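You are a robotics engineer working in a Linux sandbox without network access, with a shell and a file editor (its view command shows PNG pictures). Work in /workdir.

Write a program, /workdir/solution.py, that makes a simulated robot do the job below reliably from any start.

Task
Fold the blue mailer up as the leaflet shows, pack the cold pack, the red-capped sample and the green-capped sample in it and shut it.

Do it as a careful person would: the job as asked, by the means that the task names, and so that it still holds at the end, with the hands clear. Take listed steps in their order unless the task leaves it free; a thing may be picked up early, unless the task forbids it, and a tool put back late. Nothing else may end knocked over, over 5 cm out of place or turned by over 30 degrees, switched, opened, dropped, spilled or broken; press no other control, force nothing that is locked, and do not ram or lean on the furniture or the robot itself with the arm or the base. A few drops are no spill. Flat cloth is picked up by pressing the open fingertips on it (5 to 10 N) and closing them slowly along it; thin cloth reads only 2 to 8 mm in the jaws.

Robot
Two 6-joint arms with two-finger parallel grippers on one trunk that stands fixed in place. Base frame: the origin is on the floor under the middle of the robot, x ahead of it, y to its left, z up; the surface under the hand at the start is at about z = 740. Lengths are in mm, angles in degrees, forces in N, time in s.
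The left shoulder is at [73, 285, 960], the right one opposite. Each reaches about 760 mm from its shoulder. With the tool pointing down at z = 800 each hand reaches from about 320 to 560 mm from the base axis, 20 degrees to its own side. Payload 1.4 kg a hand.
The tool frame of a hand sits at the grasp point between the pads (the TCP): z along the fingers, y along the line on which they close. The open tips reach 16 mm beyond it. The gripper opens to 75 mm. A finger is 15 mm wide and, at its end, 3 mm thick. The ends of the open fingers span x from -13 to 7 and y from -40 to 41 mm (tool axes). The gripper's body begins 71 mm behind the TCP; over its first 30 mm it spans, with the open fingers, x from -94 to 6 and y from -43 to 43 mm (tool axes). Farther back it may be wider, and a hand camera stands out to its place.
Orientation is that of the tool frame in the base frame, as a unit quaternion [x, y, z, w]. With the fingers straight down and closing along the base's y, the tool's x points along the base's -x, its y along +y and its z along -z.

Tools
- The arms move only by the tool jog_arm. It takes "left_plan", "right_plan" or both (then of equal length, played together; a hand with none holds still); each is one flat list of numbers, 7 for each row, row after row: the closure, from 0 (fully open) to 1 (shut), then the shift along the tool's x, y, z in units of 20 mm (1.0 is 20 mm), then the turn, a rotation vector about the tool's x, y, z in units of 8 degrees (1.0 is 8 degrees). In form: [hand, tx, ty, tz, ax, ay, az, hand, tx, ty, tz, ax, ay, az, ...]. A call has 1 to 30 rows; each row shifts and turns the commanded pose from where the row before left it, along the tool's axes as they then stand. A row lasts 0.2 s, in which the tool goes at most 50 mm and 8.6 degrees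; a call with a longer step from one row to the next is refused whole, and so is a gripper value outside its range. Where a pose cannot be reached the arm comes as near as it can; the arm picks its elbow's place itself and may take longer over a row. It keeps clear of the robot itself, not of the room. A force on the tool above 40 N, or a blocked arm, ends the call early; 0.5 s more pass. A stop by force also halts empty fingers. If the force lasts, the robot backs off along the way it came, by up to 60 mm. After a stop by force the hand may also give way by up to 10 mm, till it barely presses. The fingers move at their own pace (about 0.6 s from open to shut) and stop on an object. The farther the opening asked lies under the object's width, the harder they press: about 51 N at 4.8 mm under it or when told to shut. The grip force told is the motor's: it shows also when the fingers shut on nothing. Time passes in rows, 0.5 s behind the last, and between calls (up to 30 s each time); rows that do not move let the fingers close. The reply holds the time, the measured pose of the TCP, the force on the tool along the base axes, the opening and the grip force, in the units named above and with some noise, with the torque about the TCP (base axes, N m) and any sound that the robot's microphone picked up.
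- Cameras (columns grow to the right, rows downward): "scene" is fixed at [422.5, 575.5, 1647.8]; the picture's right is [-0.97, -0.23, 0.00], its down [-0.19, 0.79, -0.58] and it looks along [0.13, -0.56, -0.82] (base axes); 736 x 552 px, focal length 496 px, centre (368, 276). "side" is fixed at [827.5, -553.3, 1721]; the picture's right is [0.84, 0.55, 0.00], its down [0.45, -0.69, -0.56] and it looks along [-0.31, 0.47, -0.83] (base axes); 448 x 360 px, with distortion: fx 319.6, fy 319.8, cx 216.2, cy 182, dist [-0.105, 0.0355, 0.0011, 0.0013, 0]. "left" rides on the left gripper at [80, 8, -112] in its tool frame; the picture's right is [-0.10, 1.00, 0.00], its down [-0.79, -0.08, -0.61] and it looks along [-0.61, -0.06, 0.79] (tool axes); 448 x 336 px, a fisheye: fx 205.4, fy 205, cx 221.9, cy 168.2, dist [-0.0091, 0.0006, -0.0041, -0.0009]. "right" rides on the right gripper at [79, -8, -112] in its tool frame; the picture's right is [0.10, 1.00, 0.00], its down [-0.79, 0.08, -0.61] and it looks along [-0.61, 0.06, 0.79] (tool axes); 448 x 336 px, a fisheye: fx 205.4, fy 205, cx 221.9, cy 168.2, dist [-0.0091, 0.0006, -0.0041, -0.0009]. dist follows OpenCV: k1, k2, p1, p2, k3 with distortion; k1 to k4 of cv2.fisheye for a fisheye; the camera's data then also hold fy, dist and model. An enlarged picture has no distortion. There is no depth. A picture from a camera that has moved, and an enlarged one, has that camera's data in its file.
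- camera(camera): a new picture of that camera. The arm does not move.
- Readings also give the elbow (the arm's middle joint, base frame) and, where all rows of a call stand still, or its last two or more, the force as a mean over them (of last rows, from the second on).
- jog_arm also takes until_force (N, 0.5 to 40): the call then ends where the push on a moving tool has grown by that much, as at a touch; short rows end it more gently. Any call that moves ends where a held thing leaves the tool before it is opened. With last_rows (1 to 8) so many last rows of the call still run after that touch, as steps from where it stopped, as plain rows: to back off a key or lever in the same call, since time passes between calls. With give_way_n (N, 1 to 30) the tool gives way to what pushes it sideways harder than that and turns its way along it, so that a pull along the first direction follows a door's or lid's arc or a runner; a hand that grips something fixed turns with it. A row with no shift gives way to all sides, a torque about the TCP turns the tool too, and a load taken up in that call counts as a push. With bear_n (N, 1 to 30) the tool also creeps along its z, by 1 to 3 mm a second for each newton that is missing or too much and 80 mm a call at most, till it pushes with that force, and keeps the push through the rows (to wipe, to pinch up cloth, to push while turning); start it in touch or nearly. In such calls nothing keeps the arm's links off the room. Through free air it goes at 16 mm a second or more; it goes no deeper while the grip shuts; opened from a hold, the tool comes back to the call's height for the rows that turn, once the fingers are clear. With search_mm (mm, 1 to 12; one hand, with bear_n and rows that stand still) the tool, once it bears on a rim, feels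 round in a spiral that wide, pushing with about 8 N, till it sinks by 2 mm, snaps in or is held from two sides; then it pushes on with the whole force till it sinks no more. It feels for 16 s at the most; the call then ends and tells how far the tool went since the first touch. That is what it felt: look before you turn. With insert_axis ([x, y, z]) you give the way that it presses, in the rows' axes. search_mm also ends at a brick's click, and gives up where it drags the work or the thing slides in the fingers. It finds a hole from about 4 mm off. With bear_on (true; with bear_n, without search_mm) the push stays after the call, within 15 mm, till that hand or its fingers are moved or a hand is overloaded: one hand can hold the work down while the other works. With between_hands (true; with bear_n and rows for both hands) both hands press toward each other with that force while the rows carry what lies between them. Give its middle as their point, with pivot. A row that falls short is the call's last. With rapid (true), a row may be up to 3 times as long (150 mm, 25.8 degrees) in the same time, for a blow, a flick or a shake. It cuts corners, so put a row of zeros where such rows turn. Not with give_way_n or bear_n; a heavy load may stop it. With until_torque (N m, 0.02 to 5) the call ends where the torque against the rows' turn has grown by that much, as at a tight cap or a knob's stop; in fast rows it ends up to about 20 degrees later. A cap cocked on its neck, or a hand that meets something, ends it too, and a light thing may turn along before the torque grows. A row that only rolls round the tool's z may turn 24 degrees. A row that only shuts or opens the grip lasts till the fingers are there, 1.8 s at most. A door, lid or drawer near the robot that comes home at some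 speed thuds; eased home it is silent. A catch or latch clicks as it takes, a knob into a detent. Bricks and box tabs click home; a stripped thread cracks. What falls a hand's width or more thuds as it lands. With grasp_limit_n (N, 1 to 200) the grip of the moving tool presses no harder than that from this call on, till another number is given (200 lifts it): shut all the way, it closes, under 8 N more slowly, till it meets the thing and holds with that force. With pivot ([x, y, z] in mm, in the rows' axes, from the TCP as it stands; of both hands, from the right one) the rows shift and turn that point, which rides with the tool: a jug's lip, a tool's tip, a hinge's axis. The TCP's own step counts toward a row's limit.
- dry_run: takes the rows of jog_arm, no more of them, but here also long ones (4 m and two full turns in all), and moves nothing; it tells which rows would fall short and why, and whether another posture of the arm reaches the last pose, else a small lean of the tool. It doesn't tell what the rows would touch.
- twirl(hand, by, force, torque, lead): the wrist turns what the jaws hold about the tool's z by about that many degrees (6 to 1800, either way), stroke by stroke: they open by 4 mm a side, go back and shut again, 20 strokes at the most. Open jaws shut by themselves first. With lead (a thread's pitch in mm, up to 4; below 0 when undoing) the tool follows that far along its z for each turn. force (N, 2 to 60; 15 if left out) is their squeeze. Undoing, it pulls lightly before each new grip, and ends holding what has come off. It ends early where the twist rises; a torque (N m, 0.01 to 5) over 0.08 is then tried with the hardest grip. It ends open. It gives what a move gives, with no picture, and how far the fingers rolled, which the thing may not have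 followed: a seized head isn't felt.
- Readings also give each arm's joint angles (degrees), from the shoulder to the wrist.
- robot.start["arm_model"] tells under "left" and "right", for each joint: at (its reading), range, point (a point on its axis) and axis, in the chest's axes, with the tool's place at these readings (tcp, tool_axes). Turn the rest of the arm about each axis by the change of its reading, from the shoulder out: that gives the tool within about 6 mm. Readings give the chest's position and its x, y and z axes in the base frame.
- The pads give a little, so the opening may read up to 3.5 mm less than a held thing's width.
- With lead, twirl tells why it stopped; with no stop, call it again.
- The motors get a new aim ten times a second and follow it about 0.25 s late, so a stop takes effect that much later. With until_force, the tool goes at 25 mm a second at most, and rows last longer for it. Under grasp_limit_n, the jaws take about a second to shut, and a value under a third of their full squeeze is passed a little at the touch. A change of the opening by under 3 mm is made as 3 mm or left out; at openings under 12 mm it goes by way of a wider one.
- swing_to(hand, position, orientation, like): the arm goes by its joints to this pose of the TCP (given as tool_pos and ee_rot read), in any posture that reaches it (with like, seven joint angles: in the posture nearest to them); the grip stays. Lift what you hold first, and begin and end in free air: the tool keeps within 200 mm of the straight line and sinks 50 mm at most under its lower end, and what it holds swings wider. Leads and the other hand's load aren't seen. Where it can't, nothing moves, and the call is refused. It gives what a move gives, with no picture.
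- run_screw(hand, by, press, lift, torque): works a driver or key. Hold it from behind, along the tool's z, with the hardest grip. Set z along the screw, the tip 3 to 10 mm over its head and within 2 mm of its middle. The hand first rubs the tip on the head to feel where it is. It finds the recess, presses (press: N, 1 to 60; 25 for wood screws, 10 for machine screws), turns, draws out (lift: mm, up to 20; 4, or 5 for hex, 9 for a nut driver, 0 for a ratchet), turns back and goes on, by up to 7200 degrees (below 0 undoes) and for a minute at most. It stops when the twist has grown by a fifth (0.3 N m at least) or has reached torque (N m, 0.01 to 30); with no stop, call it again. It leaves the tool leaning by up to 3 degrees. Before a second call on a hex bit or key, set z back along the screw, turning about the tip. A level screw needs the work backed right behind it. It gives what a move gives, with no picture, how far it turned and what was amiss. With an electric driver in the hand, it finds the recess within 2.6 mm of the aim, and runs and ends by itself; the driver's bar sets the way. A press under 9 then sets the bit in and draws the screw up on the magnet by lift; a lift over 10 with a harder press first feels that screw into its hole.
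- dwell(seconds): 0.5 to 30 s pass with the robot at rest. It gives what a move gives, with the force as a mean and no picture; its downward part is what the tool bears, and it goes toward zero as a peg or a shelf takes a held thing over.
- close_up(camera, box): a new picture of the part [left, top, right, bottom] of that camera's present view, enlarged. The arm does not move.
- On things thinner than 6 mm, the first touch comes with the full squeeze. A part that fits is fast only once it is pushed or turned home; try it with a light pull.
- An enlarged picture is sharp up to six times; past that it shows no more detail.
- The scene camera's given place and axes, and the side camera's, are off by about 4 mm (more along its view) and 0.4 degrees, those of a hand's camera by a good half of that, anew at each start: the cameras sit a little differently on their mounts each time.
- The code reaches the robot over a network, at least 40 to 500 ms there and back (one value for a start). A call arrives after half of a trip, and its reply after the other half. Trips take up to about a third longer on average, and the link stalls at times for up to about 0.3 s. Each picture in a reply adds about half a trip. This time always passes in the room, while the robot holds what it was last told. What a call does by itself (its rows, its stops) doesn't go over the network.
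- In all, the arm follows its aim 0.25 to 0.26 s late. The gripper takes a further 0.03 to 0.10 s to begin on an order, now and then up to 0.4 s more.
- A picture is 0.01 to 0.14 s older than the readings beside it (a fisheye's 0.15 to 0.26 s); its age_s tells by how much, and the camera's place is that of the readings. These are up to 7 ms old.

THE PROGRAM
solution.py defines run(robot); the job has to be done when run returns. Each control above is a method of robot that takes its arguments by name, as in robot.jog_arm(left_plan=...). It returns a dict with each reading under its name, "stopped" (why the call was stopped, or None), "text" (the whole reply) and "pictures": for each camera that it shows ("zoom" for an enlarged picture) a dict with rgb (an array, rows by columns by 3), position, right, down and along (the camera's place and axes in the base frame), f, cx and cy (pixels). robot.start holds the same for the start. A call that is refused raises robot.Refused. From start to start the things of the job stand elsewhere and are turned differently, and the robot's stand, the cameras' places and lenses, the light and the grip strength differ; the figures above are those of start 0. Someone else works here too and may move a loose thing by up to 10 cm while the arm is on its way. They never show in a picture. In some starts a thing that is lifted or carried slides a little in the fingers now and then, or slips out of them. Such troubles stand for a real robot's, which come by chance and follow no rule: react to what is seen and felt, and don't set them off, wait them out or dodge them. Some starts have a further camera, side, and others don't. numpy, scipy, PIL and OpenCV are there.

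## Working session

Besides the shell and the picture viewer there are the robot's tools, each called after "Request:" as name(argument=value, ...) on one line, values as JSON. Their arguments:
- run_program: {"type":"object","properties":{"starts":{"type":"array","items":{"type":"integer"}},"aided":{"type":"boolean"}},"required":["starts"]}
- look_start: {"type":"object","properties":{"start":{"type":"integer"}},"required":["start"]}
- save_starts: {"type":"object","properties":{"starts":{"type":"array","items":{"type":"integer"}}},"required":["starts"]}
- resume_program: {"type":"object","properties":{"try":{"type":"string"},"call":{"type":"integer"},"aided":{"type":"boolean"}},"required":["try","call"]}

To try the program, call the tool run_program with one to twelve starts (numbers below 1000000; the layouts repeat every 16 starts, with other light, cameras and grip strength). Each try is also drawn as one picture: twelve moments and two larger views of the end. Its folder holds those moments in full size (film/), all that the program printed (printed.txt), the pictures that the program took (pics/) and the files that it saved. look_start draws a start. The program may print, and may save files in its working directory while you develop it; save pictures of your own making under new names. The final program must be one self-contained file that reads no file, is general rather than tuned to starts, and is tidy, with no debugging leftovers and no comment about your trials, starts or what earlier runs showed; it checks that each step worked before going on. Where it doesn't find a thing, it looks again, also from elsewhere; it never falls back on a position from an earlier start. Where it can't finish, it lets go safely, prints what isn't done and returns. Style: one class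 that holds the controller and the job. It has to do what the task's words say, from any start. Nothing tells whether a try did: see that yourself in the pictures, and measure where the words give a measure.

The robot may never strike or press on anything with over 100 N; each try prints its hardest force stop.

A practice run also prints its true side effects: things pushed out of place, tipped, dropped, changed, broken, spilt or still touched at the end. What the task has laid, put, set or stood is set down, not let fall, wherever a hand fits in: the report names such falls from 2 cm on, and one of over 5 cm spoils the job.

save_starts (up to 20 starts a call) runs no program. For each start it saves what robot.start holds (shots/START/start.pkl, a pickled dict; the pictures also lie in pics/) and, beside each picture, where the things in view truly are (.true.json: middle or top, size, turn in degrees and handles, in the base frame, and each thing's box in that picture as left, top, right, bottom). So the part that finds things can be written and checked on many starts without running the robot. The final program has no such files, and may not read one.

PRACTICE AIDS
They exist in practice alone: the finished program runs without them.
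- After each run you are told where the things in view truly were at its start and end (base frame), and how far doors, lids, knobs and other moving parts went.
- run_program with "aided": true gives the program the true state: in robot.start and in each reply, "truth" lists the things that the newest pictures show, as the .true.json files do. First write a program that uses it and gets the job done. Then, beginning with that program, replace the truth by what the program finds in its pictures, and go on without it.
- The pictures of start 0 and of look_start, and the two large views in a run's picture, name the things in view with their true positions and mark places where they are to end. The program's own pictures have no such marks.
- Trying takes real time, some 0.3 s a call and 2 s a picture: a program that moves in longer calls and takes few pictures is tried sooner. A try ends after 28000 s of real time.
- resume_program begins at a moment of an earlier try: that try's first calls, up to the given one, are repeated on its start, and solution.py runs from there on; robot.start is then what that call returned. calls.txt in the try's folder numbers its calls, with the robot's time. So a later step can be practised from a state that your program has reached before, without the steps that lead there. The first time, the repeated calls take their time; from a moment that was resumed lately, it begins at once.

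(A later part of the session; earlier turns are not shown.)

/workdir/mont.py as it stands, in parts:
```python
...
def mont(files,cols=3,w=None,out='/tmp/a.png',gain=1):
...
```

```bash
cd /workdir; cat src/c_eyes.py; cat full.sh go.sh
```

```text
    # Seeing the mailer

    def camera_pose(self, hand, tip, axes, errors=None):
        e, (place, frame) = self.errors[hand] if errors is None else errors, self.mount[hand]
        return tip + apply(axes, place + e[12:15]), axes @ turn(e[15:18]) @ frame

    def view(self, hand):
        """A picture from a hand's camera, with its true pose, its blue parts, and the parts that the arms leave free."""
        picture = self.robot.camera(camera=hand)["pictures"][hand]
        eye, frame = self.camera_pose(hand, *self.pose(hand))
        colour = cv2.GaussianBlur(picture["rgb"].astype(np.float32), (0, 0), .6)
        free = np.zeros(colour.shape[:2], np.float32)
        cv2.circle(free, (round(picture["cx"]), round(picture["cy"])), round(picture["f"] * 1.04), 1, -1)
        for arm in HANDS:
            (middles,), radii = self.balls(arm, [Aim(*self.pose(arm), self.opening(arm))], arm != hand)
            seen = (middles - eye) @ frame
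            sizes = picture["f"] * (radii + (4 if arm == hand else 7)) / norm(seen, axis=1)
            for pixel, size in zip(project(picture, seen)[seen[:, 2] > 15], sizes[seen[:, 2] > 15]):
                cv2.circle(free, tuple(pixel.round().astype(int).tolist()), round(size), 0, -1)
        blueness = np.log((colour[..., 2] + 5) / (colour[..., 0] + 5))
        return dict(lens=picture, eye=eye, frame=frame, colour=colour, red=colour[..., 0].copy(), free=free,
                    blue=np.clip((blueness - .12) / .25, 0, 1), slack=1 + norm(self.goal[hand].wrench[:3]) / 4)

    def showing(self, view, folds, slant=0):
        """The rim points that a view should show: which, where on the card, at what pixels, facing which way in the
        picture, and whether as a pale cut edge before other card rather than as the outline against the table."""
        turns, shifts = folded(folds)
        eye, frame = (view["eye"] - self.centre) @ self.axes, self.axes.T @ view["frame"]
        R = turns[RIM_PANEL]
        point, out, normal = apply(R, RIM_POINT) + shifts[RIM_PANEL], apply(R, RIM_OUT), R[..., 2]
        distance, ray = norm(point - eye, axis=1), unit(point - eye)
        across = unit(np.cross(np.cross(out, normal), ray))
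        across *= np.sign(dot(across, out))[:, None]
        lift, step = 1.5 * np.sign(dot(normal, across)), across * (4 * distance / view["lens"]["f"])[:, None]
        corner = point + normal * lift[:, None]
        own, inside, outside = (first_hit(eye, p, turns, shifts) for p in (point - 2 * out, corner - 3 * across - step, corner + step))
        line = np.isfinite(outside)
        shown = (own > 1 - 2.5 / distance) & np.isfinite(inside)
        shown &= np.where(line, RIM_CUT & (dot(out, ray) < -.3), abs(dot(normal, ray)) >= slant)
        lift[line] = 0
        pixel, along, beyond = (project(view["lens"], (point + normal * lift[:, None] + way - eye) @ frame)
                                for way in (0, np.cross(out, normal), across))
        facing = unit((along - pixel)[:, ::-1] * (1, -1))
        facing *= np.sign(dot(facing, beyond - pixel))[:, None]
        shown &= sample(view["free"], pixel[None])[0] > .9
        return RIM_PANEL[shown], (RIM_POINT + UP * lift[:, None])[shown], pixel[shown], facing[shown], line[shown]

    @staticmethod
    def strengths(view, pixel, facing, line, width):
        """How strongly the picture shows each expected rim at offsets across it, and these offsets."""
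        offsets = np.arange(-width - 4, width + 4.1, .5)
        if not len(pixel):
            return np.zeros((0, len(offsets) - 16)), offsets[8:-8]
        strip = pixel[:, None] + offsets[:, None] * facing[:, None]
        red, blue, free = (sample(view[name], strip) for name in ("red", "blue", "free"))

        def moved(values, pixels):
            return values[:, 8 + int(2 * pixels):len(offsets) - 8 + int(2 * pixels)]

        step = (moved(red, .5) - moved(red, -.5)) / (moved(red, 3) + 10) * (1 - moved(blue, 3))
        step *= moved(red, 3) > 1.5 * moved(red, -4)
        ridge = (moved(red, 0) - np.maximum(moved(red, -3), moved(red, 3))) / (moved(red, 0) + 10) * moved(blue, 4) * .6
        return np.where(line[:, None], ridge, step) * moved(blue, -4) * moved(free, 0), offsets[8:-8]

    def support(self, views, folds, width=1.5, slant=0):
        """How many rim points the views bear out, and how many they should show; crowded points count for less."""
        found = expected = 0
        for view in views:
            _, _, pixel, facing, line = self.showing(view, folds, slant)
            strength = self.strengths(view, pixel, facing, line, width)[0].max(1)
            weight = 1 / np.exp(-(norm(pixel[:, None] - pixel, axis=2) / 3) ** 2).sum(1)
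            found, expected = found + weight @ np.clip(strength / .12, 0, 1), expected + weight.sum()
        return found, expected

    def fit(self, views, widths, spread, roam=15):
        """Fit the box's place, the folds named in spread, and each camera's small errors to the rims in the views."""
        names, count = list(spread), 3 + len(spread)
        scale = np.r_[roam, roam, roam / 3, [spread[name] for name in names],
                      *(view["slack"] * vec(1, 1, 1, .25, .25, .25) for view in views)]
        x, start = np.zeros(len(scale)), (self.centre, self.yaw, dict(self.folds), [(v["eye"], v["frame"]) for v in views])

        def assume(values):
            self.centre, self.yaw = start[0] + (*values[:2], 0), start[1] + values[2]
            self.folds = {**start[2], **{name: start[2][name] + values[3 + i] for i, name in enumerate(names)}}
            for view, (eye, frame), error in zip(views, start[3], values[count:].reshape(-1, 6)):
                view["eye"], view["frame"] = eye + error[:3], turn(error[3:]) @ frame

        def misses(values):
            assume(values)
            turns, shifts = folded(self.folds)
            parts = []
            for view, (panel, point, target, facing) in zip(views, matches):
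                place = self.centre + (apply(turns[panel], point) + shifts[panel]) @ self.axes.T
                parts.append(dot(target - project(view["lens"], (place - view["eye"]) @ view["frame"]), facing))
            return np.concatenate(parts)

        for width in widths:
            matches = []
            for view in views:
                panel, point, pixel, facing, line = self.showing(view, self.folds)
                strength, offsets = self.strengths(view, pixel, facing, line, width)
                peak = offsets[np.argmax(strength * (1 - .4 * abs(offsets) / width), 1)]
                weight = np.maximum(strength, 1e-6) ** 2 * (abs(offsets - peak[:, None]) < 1.6)
                target, good = pixel + facing * (weight @ offsets / weight.sum(1))[:, None], strength.max(1) > .07
                matches.append((panel[good], point[good], target[good], facing[good]))
            miss = misses(x)
            slopes = np.array([(miss - misses(x + nudge)) / .02 for nudge in np.eye(len(x)) * .02]).T
            for _ in range(3):
                miss = misses(x)
                weighted = slopes.T / (1 + (miss / (.3 + width / 4)) ** 2) ** 2 / (1 + width / 4)
                x = x + np.linalg.solve(weighted @ slopes + np.diag(scale ** -2.), weighted @ miss - x / scale ** 2)
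            assume(x)

    def search(self, views, reach, turning):
        """Put the box where, within a reach and a turn of where it was, the most of it falls on blue in the views."""
        turns, shifts = folded(self.folds)
        card = (apply(turns[FACE_PANEL], FACE_POINT) + shifts[FACE_PANEL])[::9]
        for reach, turning in ((reach, turning), (reach / 7, turning / 3)):
            steps = np.linspace(-reach, reach, 21)
            centres, best = self.centre + np.array([(x, y, 0) for x in steps for y in steps]), (-np.inf,)
            for yaw in self.yaw + np.linspace(-turning, turning, 9):
                places = centres[:, None] + card @ about(Z, yaw).T
                score = sum(sample((view["blue"] - .6) * view["free"], project(view["lens"], (places - view["eye"]) @ view["frame"]))
                            for view in views).sum(1)
                best = max(best, (score.max(), tuple(centres[score.argmax()]), yaw))
            self.centre, self.yaw = vec(*best[1]), best[2]

    def track(self, views, ranges):
        """Fit the box to views, trying each fold in ranges over its range; tells what share of the rims then agree."""
        def agreement(name, angle):
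            found, expected = self.support(views, {**self.folds, name: angle}, 2)
            return found - .45 * expected - .04 * abs(angle - ranges[name][1])

        self.fit(views, (12, 6, 3), {})
        for widths in ((5, 3), (3, 2)):
            for name, (least, _, most) in ranges.items():
                self.folds[name] = max([self.folds[name], *range(round(least), round(most) + 1, 3)], key=partial(agreement, name))
            self.fit(views, widths, {name: 6 if name in ranges else 2 for name, angle in self.folds.items() if angle or name in ranges})
        found, expected = self.support(views, self.folds, slant=.15)
        return found / (expected + 6)

    def sees(self, ranges):
        """Find the box's place and folds anew with both hands' cameras, searching round about if it is not where it was."""
        views, known, fits = [self.view(hand) for hand in HANDS], (self.centre, self.yaw, self.folds), []
        for reach in (0, 30, 70, 140):
            self.centre, self.yaw, self.folds = *known[:2], dict(known[2])
            if reach:
                self.search(views, reach, reach / 4)
            share = self.track([dict(view) for view in views], ranges)
            fits.append((share - .04 * bool(reach), (self.centre, self.yaw, self.folds)))
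            if share > .72:
                break
        share, (self.centre, self.yaw, self.folds) = max(fits + [(.4, known)], key=itemgetter(0))
        return share > .4

    def look(self, ranges=None, free=None):
        """See the box, if need be in a second look, for which a free hand goes elsewhere."""
        if not self.sees(ranges or {}):
            if free:
                self.park(free, LOOKOUT)
            if not self.sees(ranges or {}):
                raise RuntimeError("the mailer does not look as it should")

    def inspect(self, hand, ranges):
        """Take a hand away and look at the folds that it worked on, each given as least, expected and most."""
        self.folds.update({name: expected for name, (_, expected, _) in ranges.items()})
        self.park(hand)
        self.look(ranges, hand)

    def approach(self, hands, make):
        """Take hands to aims that depend on the box's place, and follow the box if it has been moved meanwhile."""
        for _ in range(4):
            centre = self.centre
            for hand in hands:
                self.travel(hand, make(hand))
            if not self.sees({}):
                self.inspect(hands[0], {})
            elif norm(self.centre - centre) < 8:
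                return
        raise RuntimeError("the mailer does not stay in its place")

    def take(self, hands, make, gap, grip=30):
        """Pinch card at aims that depend on the box's place, coming along the fingers; after a miss, look and try again."""
        def opened(hand, back=0):
            tip, axes, _, _ = make(hand)
            return Aim(tip - axes[:, 2] * back, axes, gap)

        for _ in range(3):
            self.approach(hands, lambda hand: self.eased(hand, opened(hand, 45)))
            self.move(70, {hand: [opened(hand)] for hand in hands})
            if self.pinch({hand: make(hand) for hand in hands}, grip):
                return
            for hand in hands:
                self.let_go(hand, gap)
        raise RuntimeError("the fingers miss the card")

    def calibrate(self):
        """Find the flat blank, and learn each arm's errors and friction from views of it in many postures."""
        self.search([self.view(hand) for hand in HANDS], 220, 24)
        for hand in sorted(HANDS, key=lambda hand: -abs(self.goal[hand].tip[1])):
            self.park(hand)
        views, lags = {hand: [] for hand in HANDS}, {hand: [] for hand in HANDS}
        for hand in HANDS:
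            side = SIDE[hand]
            for x, y, z, rise, roll, pitch in POSTURES:
                def posture(more):
                    return [self.at((x + more, y * side, z), side_tool(side, rise, roll, pitch + more / 2), 75)]

                aim, = posture(self.easiest(hand, posture, range(0, 80, 16)))
                if self.room(hand, aim) < 5:
                    continue
                self.travel(hand, aim)
                lags[hand].append((self.slip[hand], inverse(hand, *self.command[hand])[0] - self.angles(hand)))
                view = {**self.view(hand), "slack": 20}
                self.fit([view], (30, 30, 22, 14, 8, 4, 3, 3)[3 * (len(views[hand]) > 3):], {}, roam=.01)
                found, expected = self.support([view], self.folds)
                if found > max(40, .55 * expected):
                    views[hand].append((self.angles(hand), self.slip[hand], (view["eye"] - self.centre) @ self.axes,
                                        self.axes.T @ view["frame"]))
                    if len(views[hand]) in (1, 4):
                        self.learn_errors(views)
            self.park(hand)
            if len(views[hand]) < 7 or self.learn_errors(views) > 2.5:
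                self.errors = {hand: USUAL_ERRORS.copy() for hand in HANDS}
                return
            slips, lag = map(np.array, zip(*lags[hand]))
            for joint, usual in enumerate(USUAL_FRICTION):
                terms = np.r_[np.c_[slips[:, joint], np.ones(len(slips))], np.eye(2)]
                self.friction[hand][joint], self.droop[hand][joint] = np.linalg.lstsq(terms, np.r_[lag[:, joint], usual, 0], rcond=None)[0]
        self.calibrated = True

    def learn_errors(self, views):
        """Fit both arms' errors and the blank's place to the cameras' poses as seen from the blank."""
        data = {hand: tuple(map(np.array, zip(*found))) for hand, found in views.items() if found}

        def misses(x):
            axes, parts = about(Z, x[2]), [(x[3:].reshape(2, -1) - USUAL_ERRORS) / ERROR_SPREAD]
            for hand, errors in zip(HANDS, x[3:].reshape(2, -1)):
                if hand in data:
                    q, slip, eyes, frames = data[hand]
                    eye, frame = self.camera_pose(hand, *self.model(hand, q, slip, errors), errors)
                    swing = turn_of(axes @ frames @ frame.transpose(0, 2, 1))
                    shift = eyes @ axes.T + (*x[:2], TABLE) - eye + np.cross(np.radians(swing), frame[..., 2] * 150)
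                    parts += [shift / .6, swing / .15]
            return np.concatenate([part.ravel() for part in parts])

        x = least_squares(misses, np.r_[self.centre[:2], self.yaw, *self.errors.values()], loss="soft_l1", f_scale=2,
                          x_scale=np.r_[5, 5, 1, ERROR_SPREAD, ERROR_SPREAD], ftol=1e-5, max_nfev=40).x
        self.centre, self.yaw, self.errors = vec(*x[:2], TABLE), x[2], dict(zip(HANDS, x[3:].reshape(2, -1)))
        for hand in HANDS:
            self.goal[hand] = Aim(*self.model(hand, self.wanted[hand], np.zeros(6)), self.goal[hand].gap)
        return np.sqrt(np.mean(misses(x)[2 * len(USUAL_ERRORS):] ** 2))

#!/bin/bash
cat > /workdir/solution.py <<X
import sys; sys.path.insert(0,'/workdir')
from dev import *
def run(robot):
    s=Dev(robot); s.trust=${1:-False}
    if s.play(0,${2:-99}): print('done')
    else: s.withdraw()
    s.cu('end')
X
#!/bin/bash
# go.sh RUN STEP [last] [trust] -> writes solution.py resuming from saved state
r=$(ls -d /workdir/runs/$1*/); cat > /workdir/solution.py <<X
import sys; sys.path.insert(0,'/workdir')
from dev import *
def run(robot):
    s=Dev(robot,'${r}s$2.pkl'); s.trust=${4:-True}
    s.play($2,${3:-99})
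X
grep "saved s$2 " $r/log.txt; tail -1 $r/calls.txt
Fingers thicken OUTWARD (23 at base); racks cross the middle. In-box hand centre |y|<=38. Wings go down at y=+-71..88 -> keep items within |y|<=62: 2+1 stack. Tuck window 104..113.6 (stop = wings' front edges). Box+items only ~2.2N: every lid op needs holder or self-balanced force. Side posture roll=-90 (camera down, blade up) has good reach at rise 30-45.
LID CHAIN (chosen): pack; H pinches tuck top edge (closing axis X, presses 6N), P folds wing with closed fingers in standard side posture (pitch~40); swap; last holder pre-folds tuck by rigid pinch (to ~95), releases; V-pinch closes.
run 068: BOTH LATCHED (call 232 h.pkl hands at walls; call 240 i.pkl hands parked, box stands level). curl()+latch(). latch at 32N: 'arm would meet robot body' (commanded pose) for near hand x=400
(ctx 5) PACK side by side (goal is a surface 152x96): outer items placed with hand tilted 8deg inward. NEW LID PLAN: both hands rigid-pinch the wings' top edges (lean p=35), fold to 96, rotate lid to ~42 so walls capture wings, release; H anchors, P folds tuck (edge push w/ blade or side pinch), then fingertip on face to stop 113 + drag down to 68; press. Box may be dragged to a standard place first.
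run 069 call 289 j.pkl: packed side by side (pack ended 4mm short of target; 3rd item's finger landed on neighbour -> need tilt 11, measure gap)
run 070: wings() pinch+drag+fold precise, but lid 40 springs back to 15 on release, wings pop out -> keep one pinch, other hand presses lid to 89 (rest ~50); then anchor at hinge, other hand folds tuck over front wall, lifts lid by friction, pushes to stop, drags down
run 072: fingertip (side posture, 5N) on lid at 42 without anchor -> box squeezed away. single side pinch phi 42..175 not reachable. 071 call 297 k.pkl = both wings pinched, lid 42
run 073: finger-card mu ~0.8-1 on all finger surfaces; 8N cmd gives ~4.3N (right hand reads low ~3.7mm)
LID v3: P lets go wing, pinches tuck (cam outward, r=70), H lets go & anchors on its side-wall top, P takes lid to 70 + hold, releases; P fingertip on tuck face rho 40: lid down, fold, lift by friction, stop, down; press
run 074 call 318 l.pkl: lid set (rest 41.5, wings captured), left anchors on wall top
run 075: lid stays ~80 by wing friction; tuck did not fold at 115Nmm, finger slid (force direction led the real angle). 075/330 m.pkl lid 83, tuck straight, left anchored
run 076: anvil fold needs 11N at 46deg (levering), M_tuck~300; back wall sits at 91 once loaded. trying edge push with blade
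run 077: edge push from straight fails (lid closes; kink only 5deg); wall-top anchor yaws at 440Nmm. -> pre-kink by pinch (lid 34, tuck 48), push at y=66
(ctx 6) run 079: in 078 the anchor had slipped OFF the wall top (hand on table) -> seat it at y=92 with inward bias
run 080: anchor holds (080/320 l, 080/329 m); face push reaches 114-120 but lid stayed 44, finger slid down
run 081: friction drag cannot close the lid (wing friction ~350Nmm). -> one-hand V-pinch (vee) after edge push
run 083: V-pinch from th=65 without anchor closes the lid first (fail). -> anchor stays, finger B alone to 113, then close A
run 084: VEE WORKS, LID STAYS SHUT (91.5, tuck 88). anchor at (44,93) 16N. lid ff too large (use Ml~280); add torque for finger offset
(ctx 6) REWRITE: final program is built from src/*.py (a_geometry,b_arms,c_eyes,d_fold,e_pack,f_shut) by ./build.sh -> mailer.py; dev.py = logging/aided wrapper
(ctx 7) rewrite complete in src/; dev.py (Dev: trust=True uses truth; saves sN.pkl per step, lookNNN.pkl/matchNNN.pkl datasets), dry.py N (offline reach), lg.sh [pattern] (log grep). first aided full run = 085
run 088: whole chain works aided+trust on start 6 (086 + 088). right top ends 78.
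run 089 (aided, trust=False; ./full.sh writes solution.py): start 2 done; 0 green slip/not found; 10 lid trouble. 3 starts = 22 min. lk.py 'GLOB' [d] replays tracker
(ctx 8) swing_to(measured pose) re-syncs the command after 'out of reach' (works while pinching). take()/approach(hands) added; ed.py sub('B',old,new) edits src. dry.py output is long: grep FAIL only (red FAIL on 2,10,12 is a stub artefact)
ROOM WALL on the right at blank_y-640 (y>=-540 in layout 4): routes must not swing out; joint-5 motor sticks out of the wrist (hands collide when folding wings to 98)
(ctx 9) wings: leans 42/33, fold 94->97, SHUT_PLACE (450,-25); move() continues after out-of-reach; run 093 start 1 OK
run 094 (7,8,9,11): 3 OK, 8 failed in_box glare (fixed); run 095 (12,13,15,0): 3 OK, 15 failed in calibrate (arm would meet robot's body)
```

```bash
cd /workdir; tail -75 runs/098_start117/calls.txt | cut -c1-170; ls runs/098_start117/pics | grep png | tail -30; cat mont.py; cat dev.py
```

```text
305 707.8 s jog_arm
306 711.6 s dwell
307 715.0 s jog_arm
308 716.6 s jog_arm
309 719.9 s jog_arm
310 724.1 s jog_arm
311 724.5 s camera
312 725.0 s camera
313 729.1 s jog_arm
314 733.2 s jog_arm
315 739.6 s jog_arm
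316 741.3 s jog_arm
317 743.1 s jog_arm
318 744.5 s jog_arm
319 746.5 s jog_arm
320 747.6 s jog_arm
321 750.1 s jog_arm
322 751.6 s jog_arm
323 753.1 s jog_arm
324 756.9 s dwell
325 758.4 s jog_arm
326 760.0 s jog_arm
327 761.5 s jog_arm
328 765.3 s dwell
329 766.5 s jog_arm
330 767.6 s jog_arm
331 768.6 s jog_arm
332 772.4 s dwell
333 775.8 s jog_arm
334 779.8 s jog_arm
335 783.9 s jog_arm
336 787.1 s jog_arm
337 790.3 s jog_arm
338 790.6 s camera
339 791.1 s camera
340 791.9 s camera
341 792.4 s camera
342 795.7 s jog_arm
343 796.0 s camera
344 801.6 s jog_arm
345 801.9 s camera
346 802.4 s camera
347 802.8 s camera
348 808.6 s jog_arm
349 808.9 s camera
350 810.7 s jog_arm
351 811.0 s camera
352 814.9 s jog_arm
353 815.2 s camera
354 815.7 s camera
355 816.2 s camera
356 822.2 s jog_arm
357 822.5 s camera
358 828.1 s jog_arm
359 828.4 s camera
360 829.0 s camera
361 829.4 s camera
362 835.1 s jog_arm
363 835.4 s camera
364 837.3 s jog_arm
365 837.5 s camera
366 841.4 s jog_arm
367 841.7 s camera
368 842.2 s camera
369 842.7 s camera
370 848.4 s jog_arm
371 848.8 s camera
372 850.6 s jog_arm
373 850.9 s camera
374 854.8 s jog_arm
375 855.1 s camera
376 857.7 s jog_arm
377 860.3 s jog_arm
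378 865.1 s jog_arm
379 866.5 s jog_arm
321_right.png
329_left.png
330_right.png
357_left.png
358_right.png
386_left.png
387_right.png
388_left.png
389_right.png
391_left.png
393_left.png
394_left.png
395_right.png
397_left.png
399_left.png
401_left.png
402_left.png
403_right.png
405_left.png
408_left.png
409_left.png
410_right.png
412_left.png
414_left.png
416_left.png
417_left.png
418_right.png
420_left.png
422_left.png
424_left.png
import sys
from PIL import Image
def mont(files,cols=3,w=None,out='/tmp/a.png',gain=1):
    ims=[Image.open(f).convert('RGB') for f in files]
    w=w or min(736,1500//cols); h=w*3//4
    W=Image.new('RGB',(w*cols,h*((len(ims)+cols-1)//cols)))
    from PIL import ImageDraw
    for i,im in enumerate(ims):
        im=im.resize((w,h),Image.LANCZOS)
        if gain!=1: im=im.point(lambda v:int(255*(v/255)**(1/gain)))
        ImageDraw.Draw(im).text((3,3),files[i].split('/')[-1][:-4],fill=(255,255,0))
        W.paste(im,((i%cols)*w,(i//cols)*h))
    W.save(out)
if __name__=='__main__':
    mont(sys.argv[3:],int(sys.argv[1]),gain=float(sys.argv[2]))
import pickle,sys,traceback,time,os
from mailer import *
from PIL import Image
np.set_printoptions(precision=1,suppress=True,linewidth=200)
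TN={'front':'front wall','back':'back wall','lid':'lid','tuck':'tuck flap'}; SH={'front':'F','back':'B','lid':'lid','tuck':'tuck'}
for _s,_n in((1,'left'),(-1,'right')):
    for a,b,c in(('front ear','front ear','fe'),('back ear','back ear','be'),('wing','lid wing','w'),('outer','outer wall','o'),('top','wall top','t'),('inner','inner wall','i')): TN[a,_s]=_n+' '+b; SH[a,_s]=_n[0]+c
def f(v,n=0): return '['+' '.join(f'{x:.{n}f}' for x in v)+']'
def where(k=2):
    w=[x.name for x in traceback.extract_stack() if x.filename.endswith('mailer.py') and x.name not in('until','go','braced','move','run','<lambda>','inspect','look')]
    return '/'.join(w[-k:])
class Spy:
    def __init__(s,robot,dev): s._r,s._d=robot,dev; s.Refused=robot.Refused; s.start=robot.start
    def __getattr__(s,name):
        def call(**k):
            r=getattr(s._r,name)(**k); s._d.calls+=1; s._d.heard(r); return r
        return call
class Dev(Mailer):
    trust=False
    def __init__(s,robot,load=None):
        s.log=open('log.txt','w'); s.calls=0; s.true={}; s.seen={}; s.tf=dict.fromkeys(TN,0.); s.shown=dict(s.tf); s.gauge=(0,0j); s.t=0; s.n=0; s.cams=dict(robot.start.get('pictures',{}))
        if load:
            s.__dict__.update(pickle.load(open(load,'rb'))); s.robot=Spy(robot,s)
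        else: s.heard(robot.start); super().__init__(Spy(robot,s))
    def save(s,name):
        pickle.dump({k:v for k,v in s.__dict__.items() if k not in('robot','log','n','trust')},open(name+'.pkl','wb')); s.p('saved',name,s.calls)
    def p(s,*a): print(f'{s.t:.0f}',*a,file=s.log,flush=True)
    def heard(s,r):
        s.t=r.get('time_s',s.t)
        if r.get('truth'):
            s.seen={x['name']:x for x in r['truth']}; s.true.update(s.seen)
            s.tf.update({k:s.seen['blue mailer '+n]['now'] for k,n in TN.items() if 'blue mailer '+n in s.seen})
        for l in r.get('text','').split('\n'):
            if r is not getattr(s,'_start',None) and re.search('stopped|heard|reach|refus',l): s.p('>>',l[:220])
    def true_box(s):
        t=s.seen; m=s.true['blue mailer']; P=[(0,0)]; Q=[m['centre'][:2]]
        for k,p in (('front wall',(-61.5,0)),('back wall',(61.5,0)),('left outer wall',(0,98.3)),('right outer wall',(0,-98.3))):
            if 'blue mailer '+k in t: P.append(p); Q.append(t['blue mailer '+k]['pivot'][:2])
        P,Q=np.array(P)@(1,1j),np.array(Q)@(1,1j); w=((Q-Q.mean())*(P-P.mean()).conj()).sum()+3000*np.exp(1j*np.radians(m['yaw']+90)); w/=abs(w); c=Q.mean()-w*P.mean()
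        return s.mine((c.real,c.imag),np.degrees(np.angle(w)))
    def mine(s,c,yaw):
        z=complex(*c[:2])*np.exp(1j*np.radians(s.gauge[0]))+s.gauge[1]; return vec(z.real,z.imag,TABLE),yaw+s.gauge[0]
    def changes(s):
        o=''
        for k,v in s.tf.items():
            if abs(v-s.shown[k])>1.5: o+=f' {SH[k]}={v:.0f}'; s.shown[k]=v
        m=s.true.get('blue mailer')
        if m:
            b=(*m['centre'],m['yaw']+90,m['tilt'])
            if abs(np.subtract(b,s.shown.get('b',0))).max()>1.5: o+=' box'+f(b); s.shown['b']=b
        for k in SIZES:
            m=s.true.get(k)
            if m:
                b=(*m['centre'],m['yaw'],m['tilt'])
                if abs(np.subtract(b,s.shown.get(k,0))).max()>2.5: o+=' '+k[:3]+f(b); s.shown[k]=b
        return o
    def move(s,speed,paths,grip=None,stops=3):
        super().move(speed,paths,grip,stops); o=where()
        for h in paths:
            p=s.pose(h)[0]; o+=f" {h[0]}{f((p-s.centre)@s.axes)} e{f((p-s.goal[h].tip)@s.axes)} g{s.opening(h):.0f}"
            if norm(s.goal[h].wrench[:3])>.3: o+=' F'+f(s.goal[h].wrench[:3]@s.axes)
            if norm(s.goal[h].wrench[:3])>17: o+=' N'+f(s.now[h+'_force'])
        s.p(o+s.changes())
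    def wait(s,t):
        super().wait(t); s.p('wait',t,f([s.opening(h) for h in HANDS],1)+s.changes())
    def learn_errors(s,views):
        r=super().learn_errors(views); s.p('cal',[len(v) for v in views.values()],f'{r:.2f}',s.centre,f'{s.yaw:.1f}'); return r
    def calibrate(s):
        super().calibrate()
        if s.seen:
            s.gauge=(0,0j); c,y=s.true_box(); s.gauge=(s.yaw-y,complex(*s.centre[:2])-complex(*c[:2])*np.exp(1j*np.radians(s.yaw-y))); s.p('gauge',s.centre-c,f'{s.yaw-y:.1f}')
        for h in HANDS: s.p(h,f(s.errors[h],1),f(s.friction[h],2),f(s.droop[h],2))
    def small(s,v): return dict(lens=v['lens'],eye=v['eye'],frame=v['frame'],slack=v['slack'],free=(v['free']>.5))
    def track(s,views,ranges):
        if not s.shares: s.rec['views']=[s.small(v) for v in views]
        s.shares.append(super().track(views,ranges)); return s.shares[-1]
    def sees(s,ranges):
        s.shares=[]; rec=s.rec=dict(ranges=ranges,prior=(s.centre,s.yaw,dict(s.folds)),where=where(3),t=s.t); err=None
        ok=super().sees(ranges)
        rec['got']=(s.centre,s.yaw,dict(s.folds)); o=f"LOOK {where(3)} {f(s.shares,2)} "; s.rec=None
        if s.seen:
            c,y=s.true_box(); fresh=[k for k,n in TN.items() if 'blue mailer '+n in s.seen]; rec['truth']=(c,y,dict(s.tf),fresh,s.true['blue mailer'])
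            o+=f"d{f((s.centre-c)[:2],1)} {s.yaw-y:.1f} "+' '.join(f"{SH[k]} {s.folds[k]:.0f}/{s.tf[k]:.0f}{'' if k in fresh else '?'}" for k in TN if k in ranges or (k in fresh and abs(s.folds[k]-s.tf[k])>5))
            if s.trust: s.centre,s.yaw=c,y; s.folds.update({k:s.tf[k] for k in fresh})
        else: o+=f"{f(s.centre[:2])} {s.yaw:.1f} "+' '.join(f"{SH[k]} {s.folds[k]:.0f}" for k in ranges)
        s.p(o); s.n+=1; pickle.dump(rec,open(f'look{s.calls:03d}.pkl','wb'))
        return ok
    def match(s,view,name,middle,reach,boxed=False):
        sc,c,yaw=r=super().match(view,name,middle,reach,boxed); o=f'MATCH {where(2)} {name[:3]} {sc:.2f} {f(c[:2])} {yaw}'
        if name in s.seen:
            tc,ty=s.mine(s.seen[name]['centre'],s.seen[name]['yaw']); k=180 if name==PACK else 360; o+=f" d{f((c-tc)[:2])} {(yaw-ty+k/2)%k-k/2:.0f}"
        s.p(o); pickle.dump(dict(view=s.small(view),args=(name,middle,reach),got=r,truth=s.seen.get(name) and (tc,ty)),open(f'match{s.calls:03d}.pkl','wb')); return r
    def cu(s,n,P=(0,0,30),w=200,c='scene'):
        if c not in s.cams: return
        cam=s.cams[c]; P=s.centre+s.axes@vec(*P); seen=np.array([cam[k] for k in('right','down','along')])@(P-cam['position']); u,v=project(cam,seen); w=w*cam['f']/seen[2]; H,W=cam['rgb'].shape[:2]
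        r=s.robot.close_up(camera=c,box=[max(0,int(u-w)),max(0,int(v-w*.75)),min(W,int(u+w)),min(H,int(v+w*.75))])
        s.n+=1; Image.fromarray(r['pictures']['zoom']['rgb']).save(f'v{s.n:02d}_{n}.png')
    def play(s,first=0,last=99):
        for k,(name,step) in enumerate(s.steps()):
            if not first<=k<=last: continue
            try: s.p('====',k,name); step(); s.save(f's{k+1}')
            except Exception as e:
                s.p('FAIL',k,repr(e),[(x.name,x.lineno) for x in traceback.extract_tb(e.__traceback__)][1:]); print('FAIL',k,e); s.cu('fail'); return False
        return True
```

```bash
cd /workdir; P=runs/098_start117/pics; ls $P | grep png | sed -n 1,200p | tr '\n' ' ' | cut -c400-900; python3 mont.py 3 1 $P/391_left.png $P/393_left.png $P/397_left.png $P/399_left.png $P/401_left.png $P/405_left.png $P/408_left.png $P/412_left.png $P/414_left.png
```

```text
t.png 075_left.png 077_right.png 079_right.png 080_left.png 082_right.png 085_left.png 087_right.png 095_left.png 096_right.png 100_left.png 101_right.png 109_left.png 110_right.png 113_left.png 114_right.png 134_left.png 135_right.png 143_left.png 144_right.png 147_left.png 148_right.png 160_left.png 161_right.png 164_left.png 165_right.png 177_left.png 178_right.png 183_left.png 184_right.png 194_left.png 195_right.png 198_left.png 199_right.png 214_left.png 215_right.png 219_left.png 220_right
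```

View /tmp/a.png

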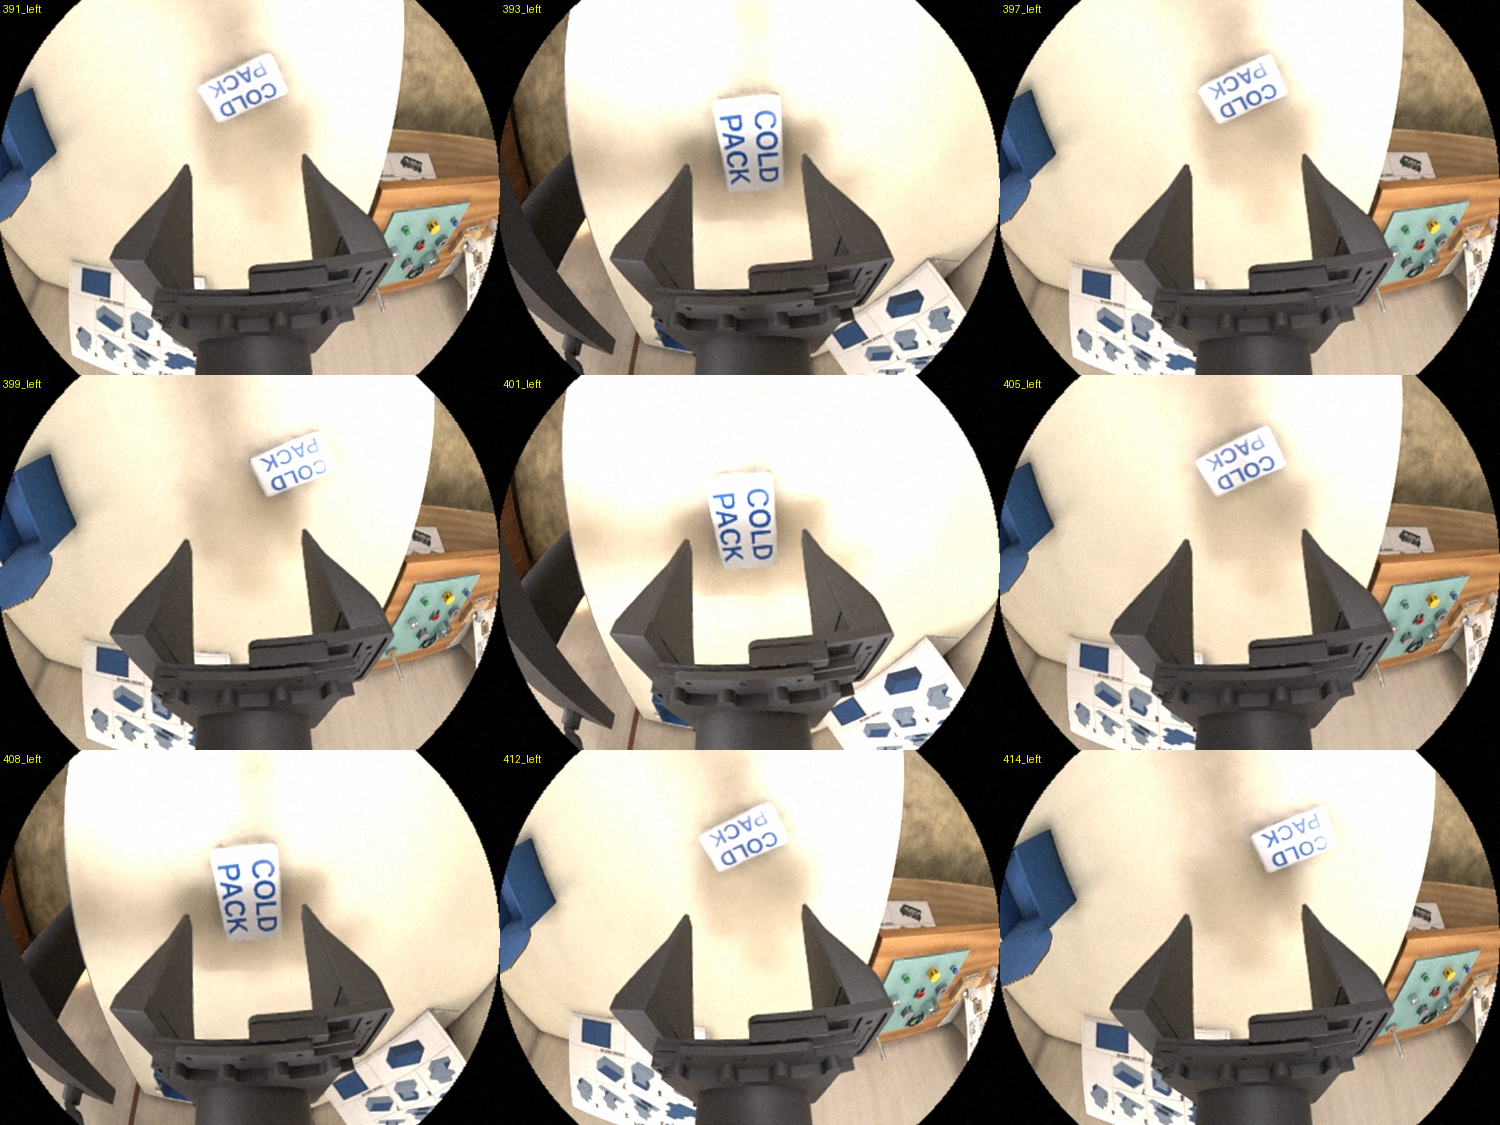

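Request:
save_starts(starts=[200,201,202,203,204,205,206,207,208,209,210,211,212,213,214,215,216,217,218,219])

```text
shots/200: start.pkl, pics/000_scene.true.json, pics/000_right.true.json, pics/000_left.true.json, pics/000_side.true.json
shots/201: start.pkl, pics/000_scene.true.json, pics/000_right.true.json, pics/000_left.true.json, pics/000_side.true.json
shots/202: start.pkl, pics/000_scene.true.json, pics/000_right.true.json, pics/000_left.true.json, pics/000_side.true.json
shots/203: start.pkl, pics/000_scene.true.json, pics/000_right.true.json, pics/000_left.true.json, pics/000_side.true.json
shots/204: start.pkl, pics/000_scene.true.json, pics/000_right.true.json, pics/000_left.true.json, pics/000_side.true.json
shots/205: start.pkl, pics/000_scene.true.json, pics/000_right.true.json, pics/000_left.true.json, pics/000_side.true.json
shots/206: start.pkl, pics/000_scene.true.json, pics/000_right.true.json, pics/000_left.true.json, pics/000_side.true.json
shots/207: start.pkl, pics/000_scene.true.json, pics/000_right.true.json, pics/000_left.true.json, pics/000_side.true.json
shots/208: start.pkl, pics/000_scene.true.json, pics/000_right.true.json, pics/000_left.true.json, pics/000_side.true.json
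shots/209: start.pkl, pics/000_scene.true.json, pics/000_right.true.json, pics/000_left.true.json, pics/000_side.true.json
shots/210: start.pkl, pics/000_scene.true.json, pics/000_right.true.json, pics/000_left.true.json, pics/000_side.true.json
shots/211: start.pkl, pics/000_scene.true.json, pics/000_right.true.json, pics/000_left.true.json, pics/000_side.true.json
shots/212: start.pkl, pics/000_scene.true.json, pics/000_right.true.json, pics/000_left.true.json, pics/000_side.true.json
shots/213: start.pkl, pics/000_scene.true.json, pics/000_right.true.json, pics/000_left.true.json, pics/000_side.true.json
shots/214: start.pkl, pics/000_scene.true.json, pics/000_right.true.json, pics/000_left.true.json, pics/000_side.true.json
shots/215: start.pkl, pics/000_scene.true.json, pics/000_right.true.json, pics/000_left.true.json, pics/000_side.true.json
shots/216: start.pkl, pics/000_scene.true.json, pics/000_right.true.json, pics/000_left.true.json, pics/000_side.true.json
shots/217: start.pkl, pics/000_scene.true.json, pics/000_right.true.json, pics/000_left.true.json, pics/000_side.true.json
shots/218: start.pkl, pics/000_scene.true.json, pics/000_right.true.json, pics/000_left.true.json, pics/000_side.true.json
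shots/219: start.pkl, pics/000_scene.true.json, pics/000_right.true.json, pics/000_left.true.json, pics/000_side.true.json
```

```bash
cd /workdir; cat mk.py; cat runs/098_start117/pics/393_left.json; ls runs/09[3-7]*/match*.pkl runs/089*/match*.pkl | wc -l
```

```text
import pickle,glob,sys
from mailer import *
def loadm(p):
    r=pickle.load(open(p,'rb')); v=r['view']; colour=cv2.GaussianBlur(v['lens']['rgb'].astype(np.float32),(0,0),.6); b=np.log((colour[...,2]+5)/(colour[...,0]+5))
    return {**v,'free':np.float32(v['free']),'colour':colour,'red':colour[...,0].copy(),'blue':np.clip((b-.12)/.25,0,1)},r
if __name__=='__main__':
    for d in sorted(sum((glob.glob('runs/'+g) for g in sys.argv[1].split()),[])):
        o=d[5:]+': '
        for p in sorted(glob.glob(d+'/match*')):
            v,r=loadm(p); n=r['args'][0]; sc,c,yaw=Mailer.match(v,*r['args'][:3],r['args'][2]<=70); k=180 if n==PACK else 360
            o+=f"{p[-7:-4]}{n[0]}{'B' if r['args'][2]<=70 else ''} {sc:.2f}"
            if r['truth']: tc,ty=r['truth']; o+=f"({norm((c-tc)[:2]):.0f},{abs((yaw-ty+k/2)%k-k/2):.0f})"
            o+='; '
        print(o)
{"position": [402.8, 446.2, 920.4], "right": [0.9592, 0.2797, -0.0418], "down": [0.2473, -0.7575, 0.6042], "along": [0.1373, -0.5899, -0.7957], "f": 205.4, "cx": 221.9, "cy": 168.2, "fy": 205.0, "dist": [-0.0091, 0.0006, -0.0041, -0.0009], "model": "fisheye", "age_s": 0.172}204
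```

```bash
cd /workdir; python3 - <<'E'
import numpy as np,pickle
from PIL import Image
import glob
for n in list(range(200,220)):
    o=f'{n} L{n%16:<2}'
    for h in('left','right'):
        im=np.array(Image.open(f'shots/{n}/pics/000_{h}.png').convert('RGB')).astype(float)
        r=im[20:150,120:330].reshape(-1,3); r=r[r[:,0]>r[:,2]*.9]
        o+=f' {h} {np.median(r,0).astype(int)} clip {np.mean(r.min(1)>250):.2f}/{np.mean(r.max(1)>252):.2f}'
    print(o)
E
python3 - <<'E'
import sys; sys.path.insert(0,'/workdir')
from mont import mont
mont([f'/workdir/shots/{n}/pics/000_right.png' for n in range(200,220)],5,300)
E
```

```text
200 L8  left [150 140 120] clip 0.00/0.00 right [151 128 100] clip 0.00/0.00
201 L9  left [95 83 64] clip 0.00/0.00 right [138 119  97] clip 0.00/0.00
202 L10 left [126 118 104] clip 0.00/0.00 right [149 137 116] clip 0.00/0.00
203 L11 left [87 74 57] clip 0.00/0.00 right [59 53 46] clip 0.00/0.00
204 L12 left [254 230 188] clip 0.09/0.60 right [166 139 108] clip 0.00/0.00
205 L13 left [187 152 115] clip 0.00/0.21 right [145 124  99] clip 0.00/0.00
206 L14 left [148 139 115] clip 0.00/0.00 right [80 65 51] clip 0.00/0.00
207 L15 left [204 181 155] clip 0.00/0.00 right [149 130 106] clip 0.00/0.00
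208 L0  left [135 112  83] clip 0.00/0.00 right [77 63 49] clip 0.00/0.00
209 L1  left [252 234 204] clip 0.00/0.49 right [152 141 122] clip 0.00/0.00
210 L2  left [202 188 160] clip 0.00/0.00 right [157 151 128] clip 0.00/0.00
211 L3  left [97 83 64] clip 0.00/0.00 right [102  83  65] clip 0.00/0.00
212 L4  left [110  91  70] clip 0.00/0.22 right [78 70 57] clip 0.00/0.00
213 L5  left [146 121  96] clip 0.00/0.23 right [164 152 133] clip 0.00/0.00
214 L6  left [135 122 100] clip 0.00/0.00 right [113 101  81] clip 0.00/0.00
215 L7  left [77 70 56] clip 0.00/0.00 right [86 69 55] clip 0.00/0.00
216 L8  left [111  94  73] clip 0.00/0.02 right [86 72 56] clip 0.00/0.00
217 L9  left [120 105  80] clip 0.00/0.00 right [131 119  97] clip 0.00/0.00
218 L10 left [211 184 153] clip 0.00/0.01 right [151 138 112] clip 0.00/0.00
219 L11 left [152 138 120] clip 0.00/0.00 right [120 108  95] clip 0.00/0.00
```

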